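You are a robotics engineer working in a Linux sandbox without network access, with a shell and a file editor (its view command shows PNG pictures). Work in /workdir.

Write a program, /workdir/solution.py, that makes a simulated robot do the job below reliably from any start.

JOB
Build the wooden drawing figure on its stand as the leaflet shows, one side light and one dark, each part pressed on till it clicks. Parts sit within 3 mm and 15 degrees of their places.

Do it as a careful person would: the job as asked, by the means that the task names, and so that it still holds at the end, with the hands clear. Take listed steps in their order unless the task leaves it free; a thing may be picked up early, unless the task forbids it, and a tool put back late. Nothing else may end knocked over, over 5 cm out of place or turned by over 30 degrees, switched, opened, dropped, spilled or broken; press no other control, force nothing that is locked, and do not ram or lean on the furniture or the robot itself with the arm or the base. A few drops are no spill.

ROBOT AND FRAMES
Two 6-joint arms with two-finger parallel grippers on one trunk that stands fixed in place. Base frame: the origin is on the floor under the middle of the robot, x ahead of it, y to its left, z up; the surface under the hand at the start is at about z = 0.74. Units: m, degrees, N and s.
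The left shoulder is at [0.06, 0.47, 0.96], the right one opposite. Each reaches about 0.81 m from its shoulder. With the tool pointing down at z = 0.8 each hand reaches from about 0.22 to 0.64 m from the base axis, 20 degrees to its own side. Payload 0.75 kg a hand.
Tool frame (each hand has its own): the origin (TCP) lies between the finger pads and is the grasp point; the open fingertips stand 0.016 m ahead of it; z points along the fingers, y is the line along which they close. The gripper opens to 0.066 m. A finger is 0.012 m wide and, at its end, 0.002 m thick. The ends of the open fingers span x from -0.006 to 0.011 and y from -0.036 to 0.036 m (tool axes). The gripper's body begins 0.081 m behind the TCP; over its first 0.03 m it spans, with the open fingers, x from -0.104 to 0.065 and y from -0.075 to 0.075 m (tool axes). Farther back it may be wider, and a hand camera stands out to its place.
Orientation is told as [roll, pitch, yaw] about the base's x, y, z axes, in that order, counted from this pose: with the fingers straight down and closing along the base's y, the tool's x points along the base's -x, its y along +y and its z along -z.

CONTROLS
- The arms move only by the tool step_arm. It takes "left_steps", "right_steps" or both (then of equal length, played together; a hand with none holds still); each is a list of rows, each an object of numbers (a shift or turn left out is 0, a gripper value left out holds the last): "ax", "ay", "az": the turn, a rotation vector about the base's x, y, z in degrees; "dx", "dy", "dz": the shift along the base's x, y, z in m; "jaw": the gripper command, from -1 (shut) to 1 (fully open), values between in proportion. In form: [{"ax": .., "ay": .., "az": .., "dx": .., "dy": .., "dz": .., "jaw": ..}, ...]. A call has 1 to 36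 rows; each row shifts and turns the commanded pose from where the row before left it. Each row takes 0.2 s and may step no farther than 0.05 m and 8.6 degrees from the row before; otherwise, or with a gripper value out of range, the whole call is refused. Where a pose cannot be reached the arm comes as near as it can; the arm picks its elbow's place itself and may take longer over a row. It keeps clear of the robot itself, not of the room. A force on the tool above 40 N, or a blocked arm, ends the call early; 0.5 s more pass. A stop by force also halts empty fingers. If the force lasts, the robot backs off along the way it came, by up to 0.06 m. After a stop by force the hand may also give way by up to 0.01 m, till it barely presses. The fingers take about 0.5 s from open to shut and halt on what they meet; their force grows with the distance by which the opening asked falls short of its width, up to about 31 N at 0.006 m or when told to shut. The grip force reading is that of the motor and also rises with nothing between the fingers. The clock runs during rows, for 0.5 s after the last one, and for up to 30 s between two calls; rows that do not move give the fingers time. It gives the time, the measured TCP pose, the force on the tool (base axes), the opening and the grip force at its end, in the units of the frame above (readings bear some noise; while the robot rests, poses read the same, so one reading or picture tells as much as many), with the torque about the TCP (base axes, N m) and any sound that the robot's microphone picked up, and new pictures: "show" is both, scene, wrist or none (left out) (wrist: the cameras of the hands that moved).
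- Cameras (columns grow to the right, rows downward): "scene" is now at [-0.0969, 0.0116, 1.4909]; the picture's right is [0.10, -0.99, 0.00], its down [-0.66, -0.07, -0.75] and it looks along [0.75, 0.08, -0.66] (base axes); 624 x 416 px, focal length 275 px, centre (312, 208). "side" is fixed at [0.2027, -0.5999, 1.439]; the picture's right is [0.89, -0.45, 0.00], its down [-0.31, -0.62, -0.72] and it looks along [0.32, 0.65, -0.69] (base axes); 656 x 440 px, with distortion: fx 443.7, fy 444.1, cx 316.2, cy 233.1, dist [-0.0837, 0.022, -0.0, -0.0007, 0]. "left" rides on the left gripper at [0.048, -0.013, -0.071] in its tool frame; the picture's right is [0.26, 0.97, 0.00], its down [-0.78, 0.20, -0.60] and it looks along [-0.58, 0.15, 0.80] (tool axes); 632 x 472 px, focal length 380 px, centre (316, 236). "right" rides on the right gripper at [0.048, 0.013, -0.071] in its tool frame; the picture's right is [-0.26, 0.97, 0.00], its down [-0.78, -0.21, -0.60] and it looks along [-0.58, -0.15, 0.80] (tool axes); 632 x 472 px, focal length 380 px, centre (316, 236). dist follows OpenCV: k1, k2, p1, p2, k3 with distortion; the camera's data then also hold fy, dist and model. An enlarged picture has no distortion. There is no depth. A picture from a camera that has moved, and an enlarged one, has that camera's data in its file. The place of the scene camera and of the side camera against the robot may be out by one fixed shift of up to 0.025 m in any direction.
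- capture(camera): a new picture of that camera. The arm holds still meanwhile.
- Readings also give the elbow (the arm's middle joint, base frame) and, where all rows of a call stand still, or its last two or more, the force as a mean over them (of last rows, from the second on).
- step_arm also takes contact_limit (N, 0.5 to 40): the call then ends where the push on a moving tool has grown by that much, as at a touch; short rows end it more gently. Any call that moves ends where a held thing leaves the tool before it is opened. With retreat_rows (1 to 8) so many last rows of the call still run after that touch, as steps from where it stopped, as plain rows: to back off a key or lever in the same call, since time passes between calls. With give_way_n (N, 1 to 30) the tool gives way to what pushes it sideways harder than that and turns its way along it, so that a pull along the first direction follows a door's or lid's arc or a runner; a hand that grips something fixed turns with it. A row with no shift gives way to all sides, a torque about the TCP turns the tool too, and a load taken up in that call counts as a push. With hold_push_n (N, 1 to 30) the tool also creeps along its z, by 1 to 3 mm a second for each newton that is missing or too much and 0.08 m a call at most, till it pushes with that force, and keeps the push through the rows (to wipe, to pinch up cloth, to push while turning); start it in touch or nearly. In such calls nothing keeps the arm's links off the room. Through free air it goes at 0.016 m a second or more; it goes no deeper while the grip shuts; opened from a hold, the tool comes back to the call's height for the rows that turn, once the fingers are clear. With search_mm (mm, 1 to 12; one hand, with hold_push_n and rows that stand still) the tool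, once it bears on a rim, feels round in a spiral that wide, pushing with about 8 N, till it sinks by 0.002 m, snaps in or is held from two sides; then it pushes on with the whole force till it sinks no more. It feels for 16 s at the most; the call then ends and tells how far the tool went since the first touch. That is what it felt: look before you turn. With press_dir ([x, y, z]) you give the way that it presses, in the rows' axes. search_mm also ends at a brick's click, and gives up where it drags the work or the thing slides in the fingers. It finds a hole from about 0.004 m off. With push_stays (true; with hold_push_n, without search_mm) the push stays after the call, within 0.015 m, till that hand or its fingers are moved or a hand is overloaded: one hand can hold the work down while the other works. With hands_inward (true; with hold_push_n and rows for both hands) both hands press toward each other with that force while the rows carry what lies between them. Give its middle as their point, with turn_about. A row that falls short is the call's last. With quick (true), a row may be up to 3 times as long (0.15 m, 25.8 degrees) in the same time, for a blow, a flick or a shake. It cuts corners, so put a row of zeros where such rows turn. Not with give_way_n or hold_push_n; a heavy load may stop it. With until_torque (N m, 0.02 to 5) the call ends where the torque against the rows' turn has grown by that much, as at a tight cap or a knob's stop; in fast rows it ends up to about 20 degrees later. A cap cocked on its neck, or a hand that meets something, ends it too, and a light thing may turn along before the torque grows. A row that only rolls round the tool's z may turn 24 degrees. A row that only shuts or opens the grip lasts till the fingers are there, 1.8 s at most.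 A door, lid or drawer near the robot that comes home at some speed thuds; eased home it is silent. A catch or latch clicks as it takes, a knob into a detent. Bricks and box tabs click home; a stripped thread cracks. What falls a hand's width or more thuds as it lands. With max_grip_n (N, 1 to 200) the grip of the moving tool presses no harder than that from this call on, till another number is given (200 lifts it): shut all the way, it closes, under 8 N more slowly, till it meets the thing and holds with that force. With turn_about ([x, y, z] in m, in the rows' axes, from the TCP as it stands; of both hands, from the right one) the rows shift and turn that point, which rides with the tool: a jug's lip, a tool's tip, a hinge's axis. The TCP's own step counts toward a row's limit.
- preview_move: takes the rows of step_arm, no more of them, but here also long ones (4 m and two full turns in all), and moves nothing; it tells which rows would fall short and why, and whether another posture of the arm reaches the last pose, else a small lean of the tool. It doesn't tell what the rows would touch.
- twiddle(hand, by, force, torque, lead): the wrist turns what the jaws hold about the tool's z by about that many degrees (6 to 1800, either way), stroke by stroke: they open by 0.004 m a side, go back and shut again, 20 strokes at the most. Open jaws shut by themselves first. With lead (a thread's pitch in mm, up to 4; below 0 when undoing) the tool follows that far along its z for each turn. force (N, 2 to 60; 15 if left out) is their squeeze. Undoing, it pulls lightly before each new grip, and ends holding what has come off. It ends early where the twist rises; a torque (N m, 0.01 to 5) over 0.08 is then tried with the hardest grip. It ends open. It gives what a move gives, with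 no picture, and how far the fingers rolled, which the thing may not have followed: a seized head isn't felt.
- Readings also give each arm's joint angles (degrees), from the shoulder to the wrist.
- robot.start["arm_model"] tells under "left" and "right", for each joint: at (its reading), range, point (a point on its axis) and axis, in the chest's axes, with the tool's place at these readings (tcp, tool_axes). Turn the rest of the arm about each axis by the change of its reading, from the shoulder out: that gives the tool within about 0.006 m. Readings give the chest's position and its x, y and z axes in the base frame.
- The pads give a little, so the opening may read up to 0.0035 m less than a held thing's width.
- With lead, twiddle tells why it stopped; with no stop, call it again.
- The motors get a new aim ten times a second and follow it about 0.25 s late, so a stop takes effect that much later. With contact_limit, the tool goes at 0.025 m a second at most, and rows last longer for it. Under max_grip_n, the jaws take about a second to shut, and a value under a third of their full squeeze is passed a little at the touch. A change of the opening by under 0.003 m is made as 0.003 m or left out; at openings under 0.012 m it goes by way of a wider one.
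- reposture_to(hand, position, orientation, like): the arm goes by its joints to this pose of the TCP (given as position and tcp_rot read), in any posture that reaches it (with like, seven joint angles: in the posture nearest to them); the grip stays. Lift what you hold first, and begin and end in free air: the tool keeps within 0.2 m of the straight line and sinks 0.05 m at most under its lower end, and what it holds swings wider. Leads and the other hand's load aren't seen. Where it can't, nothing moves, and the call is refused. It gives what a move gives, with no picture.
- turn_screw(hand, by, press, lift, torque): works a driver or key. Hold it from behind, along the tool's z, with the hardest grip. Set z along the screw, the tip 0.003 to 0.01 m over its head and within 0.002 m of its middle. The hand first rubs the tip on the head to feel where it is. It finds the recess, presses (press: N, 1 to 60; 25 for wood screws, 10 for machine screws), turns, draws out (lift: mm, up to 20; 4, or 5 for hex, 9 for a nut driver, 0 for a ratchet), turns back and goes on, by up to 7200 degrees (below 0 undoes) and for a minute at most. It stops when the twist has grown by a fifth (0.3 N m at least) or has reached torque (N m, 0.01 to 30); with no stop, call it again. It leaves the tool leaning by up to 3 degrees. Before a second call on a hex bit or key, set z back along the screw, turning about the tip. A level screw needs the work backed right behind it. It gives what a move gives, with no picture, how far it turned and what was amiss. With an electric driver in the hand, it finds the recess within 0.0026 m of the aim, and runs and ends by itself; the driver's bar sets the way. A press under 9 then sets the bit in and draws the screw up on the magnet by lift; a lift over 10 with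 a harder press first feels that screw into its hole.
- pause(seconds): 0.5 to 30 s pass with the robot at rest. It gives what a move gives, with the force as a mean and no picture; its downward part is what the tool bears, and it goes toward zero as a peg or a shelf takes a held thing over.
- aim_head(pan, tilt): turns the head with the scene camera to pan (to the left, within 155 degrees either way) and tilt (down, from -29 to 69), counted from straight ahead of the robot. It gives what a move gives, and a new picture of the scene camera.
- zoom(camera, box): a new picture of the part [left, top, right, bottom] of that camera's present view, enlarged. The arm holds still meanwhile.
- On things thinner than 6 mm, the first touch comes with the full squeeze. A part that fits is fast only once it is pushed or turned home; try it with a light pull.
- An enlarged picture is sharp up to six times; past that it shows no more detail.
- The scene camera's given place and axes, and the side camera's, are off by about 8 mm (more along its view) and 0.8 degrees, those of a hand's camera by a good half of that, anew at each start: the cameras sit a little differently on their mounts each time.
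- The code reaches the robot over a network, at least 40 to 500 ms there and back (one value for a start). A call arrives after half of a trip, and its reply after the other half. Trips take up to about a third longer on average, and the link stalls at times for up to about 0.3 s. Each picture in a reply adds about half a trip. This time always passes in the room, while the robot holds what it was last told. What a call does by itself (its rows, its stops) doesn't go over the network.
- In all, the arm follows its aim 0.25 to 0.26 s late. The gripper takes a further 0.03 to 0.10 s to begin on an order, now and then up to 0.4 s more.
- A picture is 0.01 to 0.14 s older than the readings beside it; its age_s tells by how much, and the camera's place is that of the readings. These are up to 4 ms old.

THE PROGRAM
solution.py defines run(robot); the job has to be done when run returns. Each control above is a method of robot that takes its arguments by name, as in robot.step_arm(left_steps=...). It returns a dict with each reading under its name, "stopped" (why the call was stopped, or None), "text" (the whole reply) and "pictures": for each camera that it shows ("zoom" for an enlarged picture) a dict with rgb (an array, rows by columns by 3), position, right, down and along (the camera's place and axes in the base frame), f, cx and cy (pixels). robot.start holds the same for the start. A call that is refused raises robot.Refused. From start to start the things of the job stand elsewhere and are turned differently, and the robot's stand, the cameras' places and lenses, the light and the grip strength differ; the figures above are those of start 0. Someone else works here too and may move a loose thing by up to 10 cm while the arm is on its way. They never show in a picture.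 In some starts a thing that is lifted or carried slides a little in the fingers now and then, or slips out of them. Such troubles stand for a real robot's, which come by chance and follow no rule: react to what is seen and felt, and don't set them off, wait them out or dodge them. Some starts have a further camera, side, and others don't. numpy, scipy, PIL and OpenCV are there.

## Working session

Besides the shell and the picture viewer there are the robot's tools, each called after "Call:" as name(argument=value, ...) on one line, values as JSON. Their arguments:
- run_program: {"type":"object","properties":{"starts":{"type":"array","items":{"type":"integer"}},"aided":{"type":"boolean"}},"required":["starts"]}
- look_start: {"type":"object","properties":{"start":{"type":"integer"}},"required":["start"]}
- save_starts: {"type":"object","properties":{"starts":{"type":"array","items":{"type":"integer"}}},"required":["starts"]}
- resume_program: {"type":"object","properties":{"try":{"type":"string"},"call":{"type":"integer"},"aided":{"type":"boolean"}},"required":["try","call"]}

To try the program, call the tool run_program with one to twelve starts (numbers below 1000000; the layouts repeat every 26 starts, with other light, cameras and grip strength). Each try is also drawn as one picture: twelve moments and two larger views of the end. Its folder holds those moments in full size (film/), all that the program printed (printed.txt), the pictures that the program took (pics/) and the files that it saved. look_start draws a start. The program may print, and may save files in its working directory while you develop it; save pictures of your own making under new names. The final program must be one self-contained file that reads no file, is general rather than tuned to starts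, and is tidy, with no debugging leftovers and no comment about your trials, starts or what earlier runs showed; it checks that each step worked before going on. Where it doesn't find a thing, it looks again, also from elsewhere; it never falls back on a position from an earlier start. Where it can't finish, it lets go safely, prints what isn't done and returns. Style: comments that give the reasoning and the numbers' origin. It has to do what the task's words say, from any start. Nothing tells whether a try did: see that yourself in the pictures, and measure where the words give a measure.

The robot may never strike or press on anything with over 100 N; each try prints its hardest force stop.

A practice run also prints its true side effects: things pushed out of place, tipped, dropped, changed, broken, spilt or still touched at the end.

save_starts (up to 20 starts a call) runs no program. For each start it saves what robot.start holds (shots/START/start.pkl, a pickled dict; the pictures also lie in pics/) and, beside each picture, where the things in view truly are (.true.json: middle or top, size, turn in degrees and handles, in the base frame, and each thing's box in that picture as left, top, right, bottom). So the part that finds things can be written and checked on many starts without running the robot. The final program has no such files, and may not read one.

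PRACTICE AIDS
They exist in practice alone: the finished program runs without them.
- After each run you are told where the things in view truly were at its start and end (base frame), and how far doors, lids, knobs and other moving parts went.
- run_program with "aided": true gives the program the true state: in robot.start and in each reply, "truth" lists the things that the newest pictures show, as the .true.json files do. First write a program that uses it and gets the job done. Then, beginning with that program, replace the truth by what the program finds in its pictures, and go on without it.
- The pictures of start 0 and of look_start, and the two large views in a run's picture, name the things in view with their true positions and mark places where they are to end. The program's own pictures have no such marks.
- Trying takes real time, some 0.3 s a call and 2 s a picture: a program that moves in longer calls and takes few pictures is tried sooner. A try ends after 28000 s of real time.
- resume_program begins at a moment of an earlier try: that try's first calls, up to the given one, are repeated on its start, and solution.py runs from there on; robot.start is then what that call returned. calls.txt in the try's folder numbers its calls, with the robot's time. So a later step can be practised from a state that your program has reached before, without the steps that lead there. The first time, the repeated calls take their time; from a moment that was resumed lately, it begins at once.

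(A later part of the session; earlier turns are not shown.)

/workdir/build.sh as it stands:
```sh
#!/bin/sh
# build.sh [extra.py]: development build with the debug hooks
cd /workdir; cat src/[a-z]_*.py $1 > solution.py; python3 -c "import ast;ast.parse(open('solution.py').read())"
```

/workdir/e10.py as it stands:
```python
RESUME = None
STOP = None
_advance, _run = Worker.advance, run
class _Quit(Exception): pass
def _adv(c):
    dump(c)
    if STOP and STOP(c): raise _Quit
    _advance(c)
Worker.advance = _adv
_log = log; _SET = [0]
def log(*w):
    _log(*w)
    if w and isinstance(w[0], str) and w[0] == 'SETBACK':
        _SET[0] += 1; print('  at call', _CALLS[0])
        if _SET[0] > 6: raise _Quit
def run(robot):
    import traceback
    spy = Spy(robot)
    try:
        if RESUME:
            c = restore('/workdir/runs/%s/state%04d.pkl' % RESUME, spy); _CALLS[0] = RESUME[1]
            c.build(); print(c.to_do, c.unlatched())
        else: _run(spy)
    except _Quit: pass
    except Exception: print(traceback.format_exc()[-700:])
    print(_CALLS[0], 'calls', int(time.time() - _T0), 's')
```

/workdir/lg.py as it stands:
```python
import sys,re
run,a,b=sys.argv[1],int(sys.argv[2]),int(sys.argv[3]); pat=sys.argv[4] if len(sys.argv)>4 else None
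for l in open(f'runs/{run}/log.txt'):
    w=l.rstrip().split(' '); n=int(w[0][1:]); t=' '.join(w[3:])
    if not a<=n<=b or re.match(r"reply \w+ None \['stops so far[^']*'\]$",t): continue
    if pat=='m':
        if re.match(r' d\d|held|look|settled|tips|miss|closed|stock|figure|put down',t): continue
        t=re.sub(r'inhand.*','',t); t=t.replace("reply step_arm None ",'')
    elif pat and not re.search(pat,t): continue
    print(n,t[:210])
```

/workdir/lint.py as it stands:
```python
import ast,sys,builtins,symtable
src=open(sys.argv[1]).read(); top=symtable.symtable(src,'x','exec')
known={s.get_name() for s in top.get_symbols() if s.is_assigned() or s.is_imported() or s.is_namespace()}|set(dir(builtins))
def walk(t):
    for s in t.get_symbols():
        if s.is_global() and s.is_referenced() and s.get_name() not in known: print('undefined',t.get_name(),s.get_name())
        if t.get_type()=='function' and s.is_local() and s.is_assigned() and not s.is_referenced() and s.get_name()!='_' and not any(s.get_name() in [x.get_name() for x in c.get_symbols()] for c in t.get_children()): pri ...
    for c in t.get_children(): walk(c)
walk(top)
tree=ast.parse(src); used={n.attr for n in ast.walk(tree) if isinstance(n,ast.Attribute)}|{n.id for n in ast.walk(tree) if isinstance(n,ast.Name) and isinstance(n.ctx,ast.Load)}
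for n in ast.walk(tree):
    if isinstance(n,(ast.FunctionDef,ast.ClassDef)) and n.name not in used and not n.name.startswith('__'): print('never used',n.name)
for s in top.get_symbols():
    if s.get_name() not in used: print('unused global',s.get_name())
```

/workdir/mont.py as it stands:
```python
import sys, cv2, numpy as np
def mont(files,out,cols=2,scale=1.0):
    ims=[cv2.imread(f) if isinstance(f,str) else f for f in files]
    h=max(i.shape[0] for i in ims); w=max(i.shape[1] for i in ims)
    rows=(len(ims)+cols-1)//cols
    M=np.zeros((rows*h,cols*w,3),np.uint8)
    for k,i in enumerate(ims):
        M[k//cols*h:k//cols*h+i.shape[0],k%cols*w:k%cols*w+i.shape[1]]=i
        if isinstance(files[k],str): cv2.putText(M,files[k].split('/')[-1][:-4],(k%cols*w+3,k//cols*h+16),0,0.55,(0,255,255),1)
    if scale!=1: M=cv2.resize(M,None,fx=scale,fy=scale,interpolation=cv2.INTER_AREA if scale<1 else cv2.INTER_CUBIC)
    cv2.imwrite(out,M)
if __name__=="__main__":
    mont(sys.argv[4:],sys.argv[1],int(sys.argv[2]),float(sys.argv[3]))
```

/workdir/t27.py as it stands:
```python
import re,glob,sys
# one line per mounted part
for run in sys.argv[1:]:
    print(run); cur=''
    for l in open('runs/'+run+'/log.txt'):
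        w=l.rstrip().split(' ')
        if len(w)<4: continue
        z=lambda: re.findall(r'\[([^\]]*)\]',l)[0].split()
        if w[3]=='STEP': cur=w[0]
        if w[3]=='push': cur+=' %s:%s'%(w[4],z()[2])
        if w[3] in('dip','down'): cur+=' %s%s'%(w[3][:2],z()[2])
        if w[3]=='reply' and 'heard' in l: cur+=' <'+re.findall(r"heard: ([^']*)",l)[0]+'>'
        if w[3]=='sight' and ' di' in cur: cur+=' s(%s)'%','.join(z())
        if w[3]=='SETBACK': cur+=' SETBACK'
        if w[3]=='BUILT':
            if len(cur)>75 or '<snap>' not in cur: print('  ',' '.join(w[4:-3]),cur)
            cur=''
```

```bash
cd /workdir; for s in 37 8 17 18; do echo "== $s"; python3 lg.py 038_start$s 0 100 "STEP|grip|held|closed|chest|shoulders|SETB|miss" | cut -c1-130; done
```

```text
== 37
9 shoulders 191 0.72 0.72
9 stock doubtful [] head:1.78 chest:1.78 light shin:1.76 dark shin:1.76 light thigh:1.76 dark upper arm:1.73 dark thigh:1.73 light
9 shoulders 192 0.72 1.44
9 chest [0.3 1.0 -0.1] 1.44
9 STEP light hand left 14.34 False [1.0 0.0] True [-2.0 -7.4 6.4]
18 miss [0.9 -0.4 0.4] [0.3 -0.1 0.1] tips 0.90 lean [6.2 5.2 -0.0]
19 closed 5 11.80 12.53
20 closed 200 10.70 12.53
22 held d006 liha:0.70 [-1.3 -0.4 0.4] [1.7 -1.9 3.5] 10.70 1
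22 grip [-5.2 1.3 -1.4]
24 held d007 liha:0.80 [-0.3 0.8 -0.4] [0.1 0.4 3.8] 10.70 1
24 grip [-5.3 0.7 -5.1]
26 held d008 liha:0.82 [-0.2 0.4 0.1] [-0.9 0.5 2.2] 10.70 1
26 grip [-4.4 0.1 -7.3]
29 held d009 liha:0.84 [-0.3 0.5 0.0] [-0.0 1.6 2.2] 10.70 1
29 grip [-4.5 -1.6 -9.4]
31 held d010 liha:0.82 [-0.1 0.3 -0.1] [-0.6 0.4 2.2] 10.70 1
31 grip [-3.9 -2.2 -11.5]
34 shoulders 69 0.66 2.11
41 shoulders 68 0.69 2.80
41 STEP dark hand right 8.96 False [0.0 0.0] True [2.0 -7.4 6.4]
52 miss [1.2 0.9 1.6] [0.2 -0.2 0.2] tips 2.08 lean [4.2 7.0 -0.0]
53 closed 5 12.30 12.53
54 closed 200 11.80 12.53
56 held d017 daha:0.82 [0.4 -0.2 -0.4] [0.9 -2.5 -1.0] 11.80 1
56 grip [-0.8 2.4 1.0]
58 held d018 daha:0.82 [0.1 0.0 -0.1] [-0.0 -0.6 -0.5] 11.80 1
58 grip [-0.7 3.0 1.5]
60 held d019 daha:0.86 [0.1 0.1 -0.2] [0.5 0.1 -0.5] 11.80 1
60 grip [-1.2 2.9 2.1]
63 held d020 daha:0.55 [-0.1 -0.1 0.4] [-0.1 0.8 -0.2] 11.80 1
63 grip [-1.1 2.1 2.3]
65 held d021 daha:0.62 [-3.3 -0.5 2.3] [0.3 22.0 0.4] 11.80 6
65 grip [-1.0 -19.9 2.1]
== 8
9 shoulders 170 -0.78 -0.78
9 stock doubtful [] head:1.77 light hand:1.76 light shin:1.76 dark thigh:1.75 dark shin:1.74 dark upper arm:1.72 stand:1.68 chest:
9 chest [-0.9 -0.3 -0.2] 0.78
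9 STEP light hand left 8.15 False [0.0 0.0] True [2.0 -7.4 6.4]
17 miss [-0.4 1.0 0.6] [-0.2 -0.6 0.0] tips 1.10 lean [-1.1 8.0 0.0]
18 closed 5 12.50 12.53
19 closed 200 11.80 12.53
21 held d006 liha:0.80 [0.5 -0.1 1.2] [2.4 -4.5 -0.4] 11.80 1
21 grip [-2.4 4.1 0.3]
23 held d007 liha:0.81 [-0.4 -0.0 1.0] [-0.0 -0.5 -0.7] 11.80 1
23 grip [-2.3 4.6 1.0]
25 held d008 liha:0.82 [-0.3 0.4 0.6] [1.0 -0.1 -0.5] 11.80 1
25 grip [-3.4 4.7 1.6]
27 held d009 liha:0.79 [0.1 0.6 -0.3] [1.2 -0.0 0.3] 11.80 1
27 grip [-4.6 4.7 1.3]
29 held d010 liha:0.78 [0.0 0.1 -0.1] [0.3 0.0 0.0] 11.80 1
29 grip [-4.9 4.6 1.3]
39 STEP dark hand right 11.45 False [0.0 0.0] True [-2.3 -8.5 -4.7]
50 miss [-0.4 -1.2 1.3] [-0.3 -0.2 -0.2] tips 1.75 lean [9.1 -31.6 0.0]
51 closed 5 12.50 12.00
52 closed 200 11.80 12.00
54 held d017 daha:0.88 [0.3 0.0 -1.3] [-0.8 1.0 -1.3] 11.80 1
54 grip [0.9 -0.8 1.3]
56 held d018 daha:0.89 [0.0 0.0 -0.2] [-0.9 0.5 -0.0] 11.80 1
56 grip [1.9 -1.4 1.3]
58 held d019 daha:0.89 [-0.0 -0.1 0.0] [-0.5 -0.1 -0.2] 11.80 1
58 grip [2.4 -1.3 1.6]
60 held d020 daha:0.75 [0.2 -0.2 -0.3] [-0.6 1.1 -0.4] 11.80 1
60 grip [3.0 -2.3 1.9]
62 held d021 daha:0.74 [-0.0 -0.1 0.0] [-0.6 -0.0 -0.2] 11.80 1
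62 grip [3.7 -2.3 2.2]
== 17
11 shoulders 150 0.88 0.88
11 stock doubtful [] light shin:1.81 head:1.80 light hand:1.74 light forearm:1.74 dark thigh:1.73 stand:1.73 light thigh:1.73 dark
11 shoulders 133 0.80 1.67
11 chest [0.2 -1.0 -0.1] 1.67
11 STEP light hand left 7.86 False [0.0 0.0] True [2.1 -8.0 -5.6]
19 miss [-0.1 -0.7 0.2] [-0.0 -0.0 0.4] tips 0.79 lean [-4.2 -7.0 0.0]
20 closed 5 12.20 11.69
21 closed 200 11.60 11.69
23 held d006 liha:0.87 [0.4 -0.1 0.4] [-4.3 -0.9 2.8] 11.60 1
23 grip [4.3 0.9 -2.9]
25 held d007 liha:0.87 [0.0 -0.0 -0.0] [-0.4 0.0 0.3] 11.60 1
25 grip [4.7 0.9 -3.2]
27 held d008 liha:0.85 [-0.0 -0.0 0.0] [-0.2 0.0 0.1] 11.60 1
27 grip [4.9 0.8 -3.3]
29 held d009 liha:0.92 [0.2 -0.1 -0.2] [0.2 0.3 -0.2] 11.60 1
29 grip [4.7 0.6 -3.2]
31 held d010 liha:0.93 [-0.0 -0.0 0.0] [-0.3 -0.0 0.2] 11.60 1
31 grip [5.1 0.6 -3.4]
41 STEP dark hand right 14.81 False [1.0 0.0] True [-2.0 -7.4 6.4]
51 miss [1.0 1.4 0.8] [0.2 -0.2 0.4] tips 1.24 lean [-2.1 7.8 0.0]
52 closed 5 13.00 12.53
53 closed 200 12.50 12.53
55 held d017 daha:0.70 [-1.5 -0.4 -0.4] [0.6 1.1 0.2] 12.50 1
55 grip [-3.9 -1.7 2.3]
57 held d018 daha:0.81 [2.1 0.8 0.6] [1.4 -3.5 0.8] 12.50 1
57 grip [-5.4 1.7 1.3]
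59 held d019 daha:0.86 [0.2 0.3 -0.6] [1.0 0.4 -0.4] 12.50 1
59 grip [-6.3 1.3 1.8]
62 held d020 daha:0.68 [0.1 -0.1 -0.0] [-0.2 0.5 0.1] 12.20 1
62 grip [-6.2 0.8 1.8]
64 held d021 daha:0.67 [0.1 -0.0 -0.2] [-0.1 -0.0 0.1] 12.20 1
64 grip [-6.0 0.9 1.6]
== 18
11 shoulders 125 -0.74 -0.74
11 shoulders 180 0.73 1.47
11 stock doubtful [] light hand:1.77 dark hand:1.77 dark thigh:1.77 head:1.76 hips:1.73 light shin:1.72 dark forearm:1.71 light up
11 shoulders 170 0.78 2.25
11 chest [-0.9 0.3 -0.1] 2.25
11 STEP light hand left 12.40 False [0.0 4.0] True [-2.0 -7.4 6.4]
20 miss [1.7 -0.0 -1.6] [0.4 -0.1 -0.0] tips -1.06 lean [1.6 8.0 -0.0]
21 closed 5 13.30 12.53
22 closed 200 12.60 12.53
24 held d006 liha:0.73 [2.6 -1.2 -0.4] [-10.1 -3.2 -4.3] 12.60 1
24 grip [11.3 3.3 2.6]
26 held d007 liha:0.84 [0.0 0.0 0.0] [-2.3 -0.3 -2.4] 12.60 1
26 grip [13.6 3.5 4.9]
28 held d008 liha:0.78 [-0.1 0.1 0.2] [-1.1 0.1 -1.7] 12.60 1
28 grip [14.8 3.2 6.5]
31 held d009 liha:0.93 [-1.2 0.4 1.7] [0.1 1.8 -1.0] 12.60 1
31 grip [14.9 1.4 7.3]
33 held d010 liha:0.93 [-0.3 0.2 0.4] [-0.2 0.7 -1.0] 12.60 1
33 grip [15.2 0.5 8.2]
43 STEP dark hand right 15.09 False [0.0 0.0] True [-2.3 -8.5 -4.7]
52 miss [0.6 1.0 0.4] [-0.1 -0.1 -0.2] tips 2.08 lean [-4.6 -11.3 0.0]
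53 closed 5 12.30 12.00
54 closed 200 11.50 12.00
56 held d017 daha:0.83 [0.2 -0.1 -1.1] [2.3 1.3 -0.9] 11.50 1
56 grip [-2.4 -1.4 1.1]
58 held d018 daha:0.83 [0.0 0.1 -0.1] [0.6 -0.0 -0.5] 11.50 1
58 grip [-3.0 -1.4 1.6]
60 held d019 daha:0.85 [-0.0 0.1 -0.1] [0.3 -0.1 -0.3] 11.50 1
60 grip [-3.3 -1.3 1.9]
62 held d020 daha:0.94 [0.1 0.1 -0.2] [0.1 0.1 -0.1] 11.50 1
62 grip [-3.4 -1.4 2.0]
64 held d021 daha:0.94 [-0.0 -0.0 -0.0] [0.2 -0.0 -0.2] 11.50 1
64 grip [-3.7 -1.4 2.2]
```

```bash
cd /workdir && python3 mont.py v/a.png 3 0.8 runs/038_start37/d019.jpg runs/038_start37/d020.jpg runs/038_start37/d021.jpg runs/038_start37/d010.jpg runs/038_start18/d010.jpg runs/038_start17/d021.jpg
```

```text
(no output)
```

View /workdir/v/a.png

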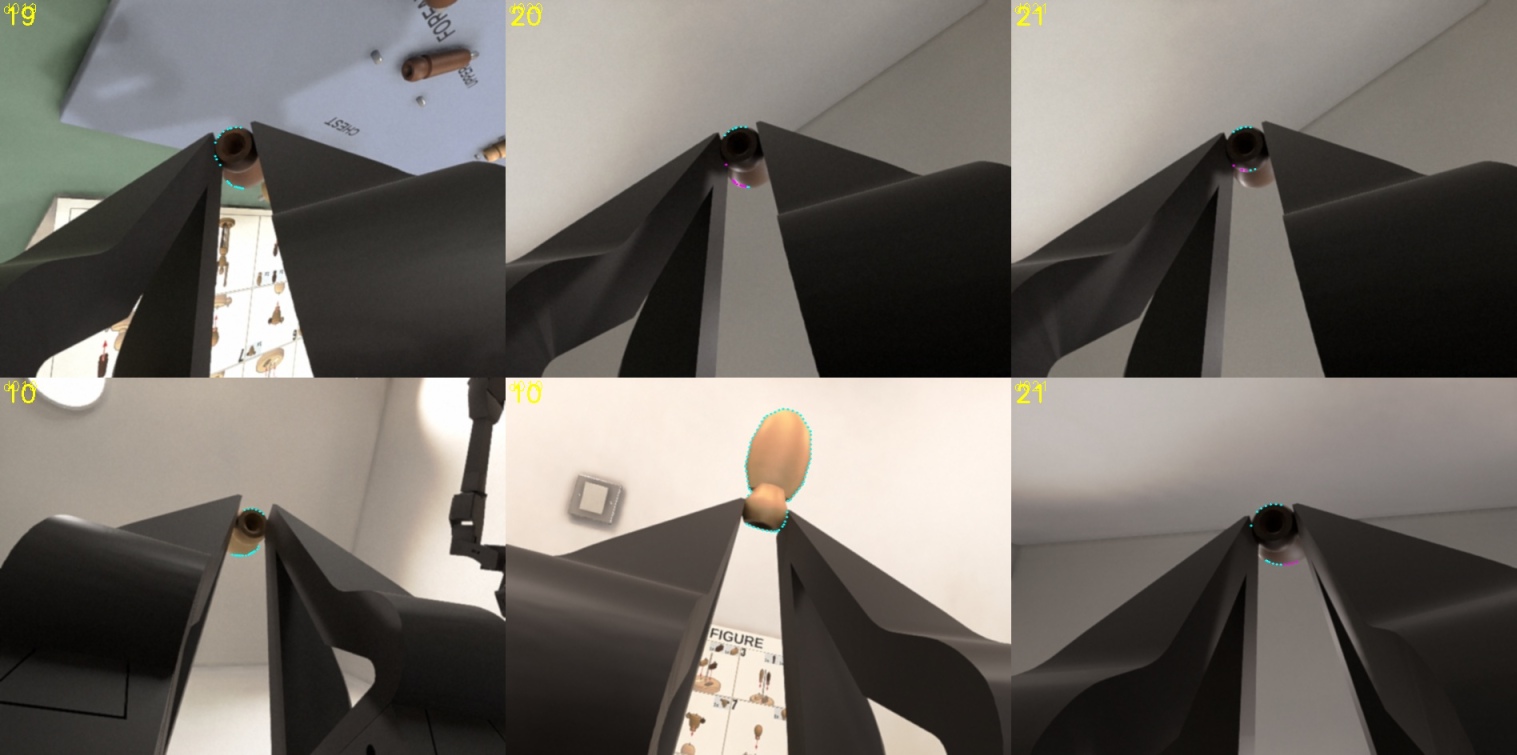

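```bash
cd /workdir && for r in runs/03[0-7]_*; do [ -f $r/log.txt ] && awk -v r=$r '/ STEP /{s=$5" "$6} /BUILT/{s="after "$5" "$6} /heard: .*pop/{print r, $1, s, prev} {prev=$4" "$5}' $r/log.txt; done; grep -h "heard" runs/03[4-7]_*/log.txt | grep -o "heard: [^']*" | sort | uniq -c
```

```text
runs/031_start4 c90 light foot push 6
runs/031_start9 c162 light foot push 15
runs/034_start35 c655 dark upper SETBACK the
runs/036_start54 c278 light foot push 9
runs/036_start54 c337 dark foot push 15
runs/037_start17 c237 light foot push 12
runs/037_start18 c268 light foot push 12
runs/037_start37 c311 dark foot eased [-0.8
      6 heard: pop
    101 heard: snap
      3 heard: thud
      1 heard: thud, thud, thud
```

```bash
cd /workdir; python3 lg.py 037_start17 232 243 | cut -c1-200; grep -n "^#23[4-9] \|^#24[0-3] " -A9 runs/037_start17/raw.txt | grep "^[0-9]*.#\|left_position\|left_force\|finger_gap\|heard\|tcp_rot" | cut -c1-200
```

```text
233 push 3 [0.2 0.7 0.3] [-3.3 7.4 6.8] 16.50
234 push 6 [0.2 0.9 0.2] [-2.8 4.4 11.7] 16.50
235 push 9 [0.2 1.0 0.2] [-3.8 5.3 17.7] 16.50
236 reply step_arm None ['heard: snap']
236 push 12 [0.3 1.0 0.0] [-4.9 4.9 20.4] 16.50
237 reply step_arm None ['heard: pop']
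237 eased [0.4 1.1 0.4] [0.9 -3.9 4.4]
238 held d076 lifo:0.37 [-0.0 0.0 0.1] [-0.3 -0.0 0.1] 16.50 10
240 hypotheses [0.0 0.0 0.0] 315.96
240  d077 st:0.80 lifo:0.50
240  d078 st:0.80 lifo:0.50
240  d079 st:0.80 lifo:0.50
240 sight [0.4 -0.1 0.2] [1.3 -0.2 -0.3] off [0.5 -11.6 2.8] [-0.0 2.5 1.3] site [469.9 33.3 749.6] [-0.0 0.0 -89.1]
241 reply step_arm None ['heard: snap']
3516:#234 step_arm {'left_steps': ('1 rows', [-0.0022, 0.0025, -0.0066], None)} 
3518-left_position: [0.4492, 0.0636, 0.7793]
3519-left_tcp_rot: [-0.5, 34.9, -178.5]
3520-left_force: [-2.8, 4.4, 11.7]
3522-left_finger_gap: 0.0165
3538:#235 step_arm {'left_steps': ('1 rows', [-0.0023, 0.0026, -0.0066], None)} 
3540-left_position: [0.4493, 0.0636, 0.7792]
3541-left_tcp_rot: [-0.8, 35.1, -178.7]
3542-left_force: [-3.8, 5.3, 17.7]
3544-left_finger_gap: 0.0165
3560:#236 step_arm {'left_steps': ('1 rows', [-0.0023, 0.0026, -0.0065], None)} 
3562-left_position: [0.4493, 0.0635, 0.7791]
3563-left_tcp_rot: [-0.8, 35.0, -178.7]
3564-left_force: [-4.9, 4.9, 20.4]
3566-left_finger_gap: 0.0165
3583:#237 step_arm {'left_steps': ('1 rows', [0.0087, -0.0103, 0.0273], None)} 
3585-left_position: [0.4494, 0.0634, 0.7794]
3586-left_tcp_rot: [-0.7, 35.1, -178.6]
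3587-left_force: [0.9, -3.9, 4.4]
3589-left_finger_gap: 0.0165
3606:#238 capture {'camera': 'left'} 
3608:#239 zoom {'camera': 'scene', 'box': [248.1540491497243, 170.01350568257683, 352.1540491497243, 239.34683901591018]} 
3610:#240 zoom {'camera': 'right', 'box': [211.50296242217337, 72.38584885580273, 418.31245159760067, 226.8385053285902]} 
3612:#241 step_arm {'left_steps': ('1 rows', [0, 0, 0], -0.2272727272727273)} 
3614-left_position: [0.4505, 0.0637, 0.7796]
3615-left_tcp_rot: [-0.5, 35.1, -178.6]
3616-left_force: [1.4, -4.0, 2.8]
3619-left_finger_gap: 0.0255
3637:#242 step_arm {'left_steps': ('1 rows', [0.0033, -0.0021, 0.0073], None)} 
3639-left_position: [0.4515, 0.0631, 0.7805]
3640-left_tcp_rot: [-0.3, 35.5, -178.6]
3641-left_force: [2.7, -3.3, -0.9]
3643-left_finger_gap: 0.0255
3659:#243 step_arm {'left_steps': ('3 rows', [-0.0178, -0.0016, 0.0249], None)} 
3661-left_position: [0.4363, 0.0625, 0.7988]
3662-left_tcp_rot: [0.0, 35.9, -178.3]
3663-left_force: [6.9, -9.7, -6.0]
3665-left_finger_gap: 0.0255
```

```bash
cd /workdir && ./build.sh e10.py && python3 lint.py solution.py | tail
```

```text
unused flanks y
unused flanks along
unused begin T
unused take_stock held
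unused clearings goal
unused put_aside middle
unused f w
never used persistent_id
never used persistent_load
unused global sys
```

Call:
run_program(starts=[5,6,10,12])

```text
start 5: the program ran to its end; ended at 1797 s after 959 calls; force stops 0; side effects: none; picture: runs/039_start5/film.png
truly, at the start (base frame, m): weighted figure stand middle [0.359, 0.017, 0.83], turned 177.0 degrees; light foot middle [0.294, -0.111, 0.749], turned 126.0 degrees; light shin middle [0.399, 0.166, 0.757], turned -158.0 degrees; light thigh middle [0.276, 0.239, 0.75], turned -141.0 degrees; dark foot middle [0.444, -0.184, 0.758], turned -163.0 degrees; dark shin middle [0.347, -0.25, 0.757], turned -150.0 degrees; dark thigh middle [0.49, -0.236, 0.759], turned 105.0 degrees; hips middle [0.606, -0.04, 0.755], turned -171.0 degrees; chest middle [0.58, -0.161, 0.759], turned 62.0 degrees; head middle [0.527, 0.19, 0.772], turned -90.0 degrees; light upper arm middle [0.544, 0.056, 0.757], turned 115.0 degrees; light forearm middle [0.402, 0.268, 0.755], turned 99.0 degrees; light hand middle [0.614, 0.179, 0.746], turned -70.0 degrees; dark upper arm middle [0.422, -0.119, 0.757], turned 180.0 degrees; dark forearm middle [0.381, -0.071, 0.755], turned -142.0 degrees; dark hand middle [0.518, -0.121, 0.755], turned -72.0 degrees
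truly, at the end (base frame, m): weighted figure stand middle [0.408, 0.01, 0.83], turned -66.0 degrees; light foot middle [0.391, 0.023, 0.781], turned -65.0 degrees; light shin middle [0.401, 0.027, 0.817], turned 100.0 degrees; light thigh middle [0.401, 0.027, 0.876], turned 136.0 degrees; dark foot middle [0.407, -0.012, 0.781], turned -64.0 degrees; dark shin middle [0.416, -0.008, 0.817], turned -53.0 degrees; dark thigh middle [0.415, -0.008, 0.876], turned -83.0 degrees; hips middle [0.408, 0.01, 0.924], turned 109.0 degrees; chest middle [0.408, 0.01, 0.972], turned -70.0 degrees; head middle [0.408, 0.01, 1.024], turned -83.0 degrees; light upper arm middle [0.395, 0.045, 1.024], turned 102.0 degrees; light forearm middle [0.395, 0.045, 1.066], turned 77.0 degrees; light hand middle [0.395, 0.045, 1.098], turned 114.0 degrees; dark upper arm middle [0.421, -0.025, 1.024], turned -73.0 degrees; dark forearm middle [0.421, -0.025, 1.066], turned -77.0 degrees; dark hand middle [0.421, -0.025, 1.098], turned 109.0 degrees
All parts are on their pins, but 1 of them weren't heard to click.
959 calls 2926 s

start 6: the program ran to its end; ended at 1607 s after 1018 calls; force stops 0; side effects: none; picture: runs/039_start6/film.png
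truly, at the start (base frame, m): weighted figure stand middle [0.519, 0.043, 0.83], turned 73.0 degrees; light foot middle [0.503, -0.056, 0.758], turned 23.0 degrees; light shin middle [0.268, 0.163, 0.748], turned -12.0 degrees; light thigh middle [0.555, 0.238, 0.759], turned -45.0 degrees; dark foot middle [0.386, -0.269, 0.758], turned 113.0 degrees; dark shin middle [0.392, -0.16, 0.757], turned -54.0 degrees; dark thigh middle [0.338, -0.324, 0.759], turned -49.0 degrees; hips middle [0.34, -0.026, 0.764], turned 116.0 degrees; chest middle [0.594, -0.114, 0.757], turned 39.0 degrees; head middle [0.527, 0.19, 0.772], turned -90.0 degrees; light upper arm middle [0.297, -0.107, 0.748], turned 152.0 degrees; light forearm middle [0.507, 0.266, 0.755], turned -160.0 degrees; light hand middle [0.624, 0.099, 0.746], turned -151.0 degrees; dark upper arm middle [0.447, -0.182, 0.757], turned -42.0 degrees; dark forearm middle [0.34, -0.101, 0.755], turned -22.0 degrees; dark hand middle [0.288, -0.255, 0.746], turned 122.0 degrees
truly, at the end (base frame, m): weighted figure stand middle [0.403, -0.01, 0.83], turned -119.0 degrees; light foot middle [0.404, 0.012, 0.781], turned -119.0 degrees; light shin middle [0.412, 0.007, 0.817], turned 166.0 degrees; light thigh middle [0.412, 0.007, 0.876], turned 43.0 degrees; dark foot middle [0.385, -0.022, 0.781], turned -116.0 degrees; dark shin middle [0.394, -0.026, 0.817], turned -149.0 degrees; dark thigh middle [0.394, -0.026, 0.876], turned -116.0 degrees; hips middle [0.403, -0.01, 0.924], turned 59.0 degrees; chest middle [0.403, -0.01, 0.972], turned -120.0 degrees; head middle [0.403, -0.01, 1.024], turned 170.0 degrees; light upper arm middle [0.421, 0.022, 1.024], turned 133.0 degrees; light forearm middle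 [0.421, 0.022, 1.066], turned 107.0 degrees; light hand middle [0.421, 0.022, 1.098], turned 64.0 degrees; dark upper arm middle [0.385, -0.042, 1.024], turned -85.0 degrees; dark forearm middle [0.385, -0.042, 1.066], turned -106.0 degrees; dark hand middle [0.385, -0.042, 1.098], turned 58.0 degrees
Setback at the chest: the chest sits too far askew in the fingers.
  at call 565
The figure is built; every part was heard to click.
1018 calls 2618 s

start 10: the program ran to its end; ended at 1706 s after 1051 calls; force stops 1, the hardest at 40 N; side effects: none; picture: runs/039_start10/film.png
truly, at the start (base frame, m): weighted figure stand middle [0.585, 0.028, 0.827], turned 15.0 degrees; light foot middle [0.415, 0.4, 0.749], turned -49.0 degrees; light shin middle [0.275, 0.245, 0.749], turned 123.0 degrees; light thigh middle [0.537, 0.332, 0.759], turned 11.0 degrees; dark foot middle [0.353, -0.069, 0.758], turned 89.0 degrees; dark shin middle [0.412, -0.173, 0.757], turned -53.0 degrees; dark thigh middle [0.445, -0.287, 0.75], turned -87.0 degrees; hips middle [0.584, 0.144, 0.757], turned 165.0 degrees; chest middle [0.562, -0.097, 0.763], turned 90.0 degrees; head middle [0.527, 0.29, 0.772], turned -90.0 degrees; light upper arm middle [0.352, 0.197, 0.757], turned -16.0 degrees; light forearm middle [0.617, 0.236, 0.746], turned 152.0 degrees; light hand middle [0.574, 0.21, 0.748], turned -164.0 degrees; dark upper arm middle [0.352, 0.026, 0.757], turned -28.0 degrees; dark forearm middle [0.342, -0.017, 0.755], turned 50.0 degrees; dark hand middle [0.485, -0.103, 0.755], turned 72.0 degrees
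truly, at the end (base frame, m): weighted figure stand middle [0.438, 0.029, 0.83], turned -91.0 degrees; light foot middle [0.428, 0.049, 0.781], turned -91.0 degrees; light shin middle [0.438, 0.048, 0.817], turned 75.0 degrees; light thigh middle [0.438, 0.048, 0.876], turned 77.0 degrees; dark foot middle [0.427, 0.01, 0.781], turned -89.0 degrees; dark shin middle [0.438, 0.011, 0.817], turned -106.0 degrees; dark thigh middle [0.437, 0.011, 0.876], turned -70.0 degrees; hips middle [0.438, 0.029, 0.924], turned 86.0 degrees; chest middle [0.438, 0.029, 0.972], turned -91.0 degrees; head middle [0.438, 0.029, 1.024], turned -87.0 degrees; light upper arm middle [0.439, 0.066, 1.024], turned 98.0 degrees; light forearm middle [0.439, 0.066, 1.066], turned 113.0 degrees; light hand middle [0.439, 0.066, 1.098], turned 87.0 degrees; dark upper arm middle [0.437, -0.008, 1.024], turned -72.0 degrees; dark forearm middle [0.437, -0.008, 1.066], turned -75.0 degrees; dark hand middle [0.437, -0.008, 1.098], turned 88.0 degrees
Setback at the stand: the left arm was stopped (stopped in row 7 (left hand): the force on the tool passed its limit at 40 N (the readings are from after the stop); the commanded pose is now the measured one).
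  at call 111
The figure is built; every part was heard to click.
1051 calls 3048 s

start 12: the program ran to its end; ended at 1711 s after 1065 calls; force stops 1, the hardest at 40 N; side effects: none; picture: runs/039_start12/film.png
truly, at the start (base frame, m): weighted figure stand middle [0.602, 0.108, 0.826], turned -3.0 degrees; light foot middle [0.343, 0.15, 0.758], turned -75.0 degrees; light shin middle [0.326, 0.327, 0.748], turned 141.0 degrees; light thigh middle [0.454, 0.45, 0.75], turned -127.0 degrees; dark foot middle [0.468, 0.033, 0.758], turned -82.0 degrees; dark shin middle [0.396, 0.089, 0.757], turned -65.0 degrees; dark thigh middle [0.414, 0.204, 0.759], turned 53.0 degrees; hips middle [0.485, 0.141, 0.764], turned -176.0 degrees; chest middle [0.502, -0.065, 0.764], turned -166.0 degrees; head middle [0.556, 0.333, 0.772], turned -96.0 degrees; light upper arm middle [0.48, 0.459, 0.748], turned 46.0 degrees; light forearm middle [0.482, 0.247, 0.755], turned -91.0 degrees; light hand middle [0.537, 0.422, 0.747], turned 82.0 degrees; dark upper arm middle [0.359, 0.098, 0.757], turned -23.0 degrees; dark forearm middle [0.342, 0.049, 0.755], turned -87.0 degrees; dark hand middle [0.307, -0.16, 0.754], turned 168.0 degrees
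truly, at the end (base frame, m): weighted figure stand middle [0.375, 0.013, 0.83], turned -92.0 degrees; light foot middle [0.365, 0.033, 0.781], turned -93.0 degrees; light shin middle [0.376, 0.032, 0.817], turned 107.0 degrees; light thigh middle [0.376, 0.032, 0.876], turned -106.0 degrees; dark foot middle [0.364, -0.005, 0.781], turned -91.0 degrees; dark shin middle [0.374, -0.005, 0.817], turned -75.0 degrees; dark thigh middle [0.374, -0.005, 0.876], turned -177.0 degrees; hips middle [0.375, 0.013, 0.924], turned 87.0 degrees; chest middle [0.375, 0.013, 0.972], turned -92.0 degrees; head middle [0.375, 0.013, 1.024], turned 147.0 degrees; light upper arm middle [0.376, 0.05, 1.024], turned 70.0 degrees; light forearm middle [0.376, 0.05, 1.066], turned 75.0 degrees; light hand middle [0.376, 0.05, 1.098], turned 89.0 degrees; dark upper arm middle [0.374, -0.023, 1.024], turned -160.0 degrees; dark forearm middle [0.374, -0.023, 1.066], turned -97.0 degrees; dark hand middle [0.374, -0.023, 1.098], turned 85.0 degrees
Setback at the stand: the left arm was stopped (stopped in row 4 (left hand): the force on the tool passed its limit at 40 N (the readings are from after the stop); the commanded pose is now the measured one).
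  at call 139
Setback at the chest: the chest is not to be seen.
  at call 630
The figure is built; every part was heard to click.
1065 calls 3846 s
```

```bash
cd /workdir && cp solution.py sol_039.py && python3 t27.py 039_start5 039_start6 039_start10 039_start12 | cut -c1-420; for s in 5 6 10 12; do echo "== $s"; grep " sight " runs/039_start$s/log.txt | awk '{print $1, $(NF-5),$(NF-4), $NF}' | tr -d '[]' | awk 'NR==1||($4-p)^2>4||($2-x)^2+($3-y)^2>9{printf "%s(%s,%s,%s) ",$1,$2,$3,$4} {p=$4;x=$2;y=$3}'; echo; done
```

```text
039_start5
   dark upper arm 1 c644 di4.3 do4.6 3:4.3 s(-0.2,0.2,-0.2) 3:-0.6 6:-0.7 9:-0.5 12:-0.6 15:-0.7 s(-0.3,0.2,-0.1) s(-0.1,0.1,-0.1) 3:-0.2 6:-0.1 9:-0.3 12:-0.4 15:-0.3 s(-0.2,0.2,-0.1)
   light forearm 1 c728 di6.8 do1.4 s(-0.1,-0.5,1.2) 3:1.5 <snap> 6:0.6 9:0.6 12:0.2 15:0.2 s(0.0,-0.1,-0.0)
   dark forearm 1 c788 di5.7 do1.5 s(-0.2,-0.0,1.4) 3:1.3 <snap> 6:-0.0 9:-0.2 12:-0.3 15:-0.4 s(-0.0,-0.1,0.3)
   light hand 1 c846 di2.5 do0.7 s(0.1,-0.4,1.3) 3:0.1 <snap> 6:-0.8 9:-0.9 12:-1.0 15:-1.1 s(0.4,-0.4,-0.2)
   dark hand 1 c898 di5.4 do4.9 3:0.6 s(-0.4,0.5,1.1) 3:0.9 <snap> 6:0.0 9:-0.0 12:-0.6 15:-0.7 s(-0.2,0.3,0.3)
039_start6
   light hand 0 c891 di11.4 do6.3 3:6.5 s(1.5,-0.5,6.4) s(-1.5,-0.6,14.2) s(-0.2,-2.0,11.2) di5.7 do5.5 3:5.7 s(0.9,-0.1,5.6) 3:6.1 6:5.2 9:1.9 12:0.7 <snap> 15:-0.4
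039_start10
   light foot 0 c186 di7.2 do5.7 3:5.5 s(-0.8,-0.5,0.8) 3:0.1 6:0.1 <snap> 9:-0.2 <pop> s(-0.2,-0.2,0.3) <snap>
039_start12
   dark forearm 0 c883 di6.0 do6.0 3:0.9 s(0.3,-0.1,0.8) 3:0.7 6:0.6 9:0.5 12:0.3 15:-1.3 s(0.4,-0.1,1.0) s(-0.2,0.0,2.9) 3:0.5 <snap> 6:-0.9
== 5
c175(427.5,-2.6,-90.1) c521(408.7,9.5,-70.5) c618(406.7,7.7,-70.3) 
== 6
c173(431.1,-4.2,-88.7) c608(407.7,-13.2,-119.4) 
== 10
c209(441.8,33.4,-89.7) 
== 12
c234(378.9,12.4,-89.0) 
```

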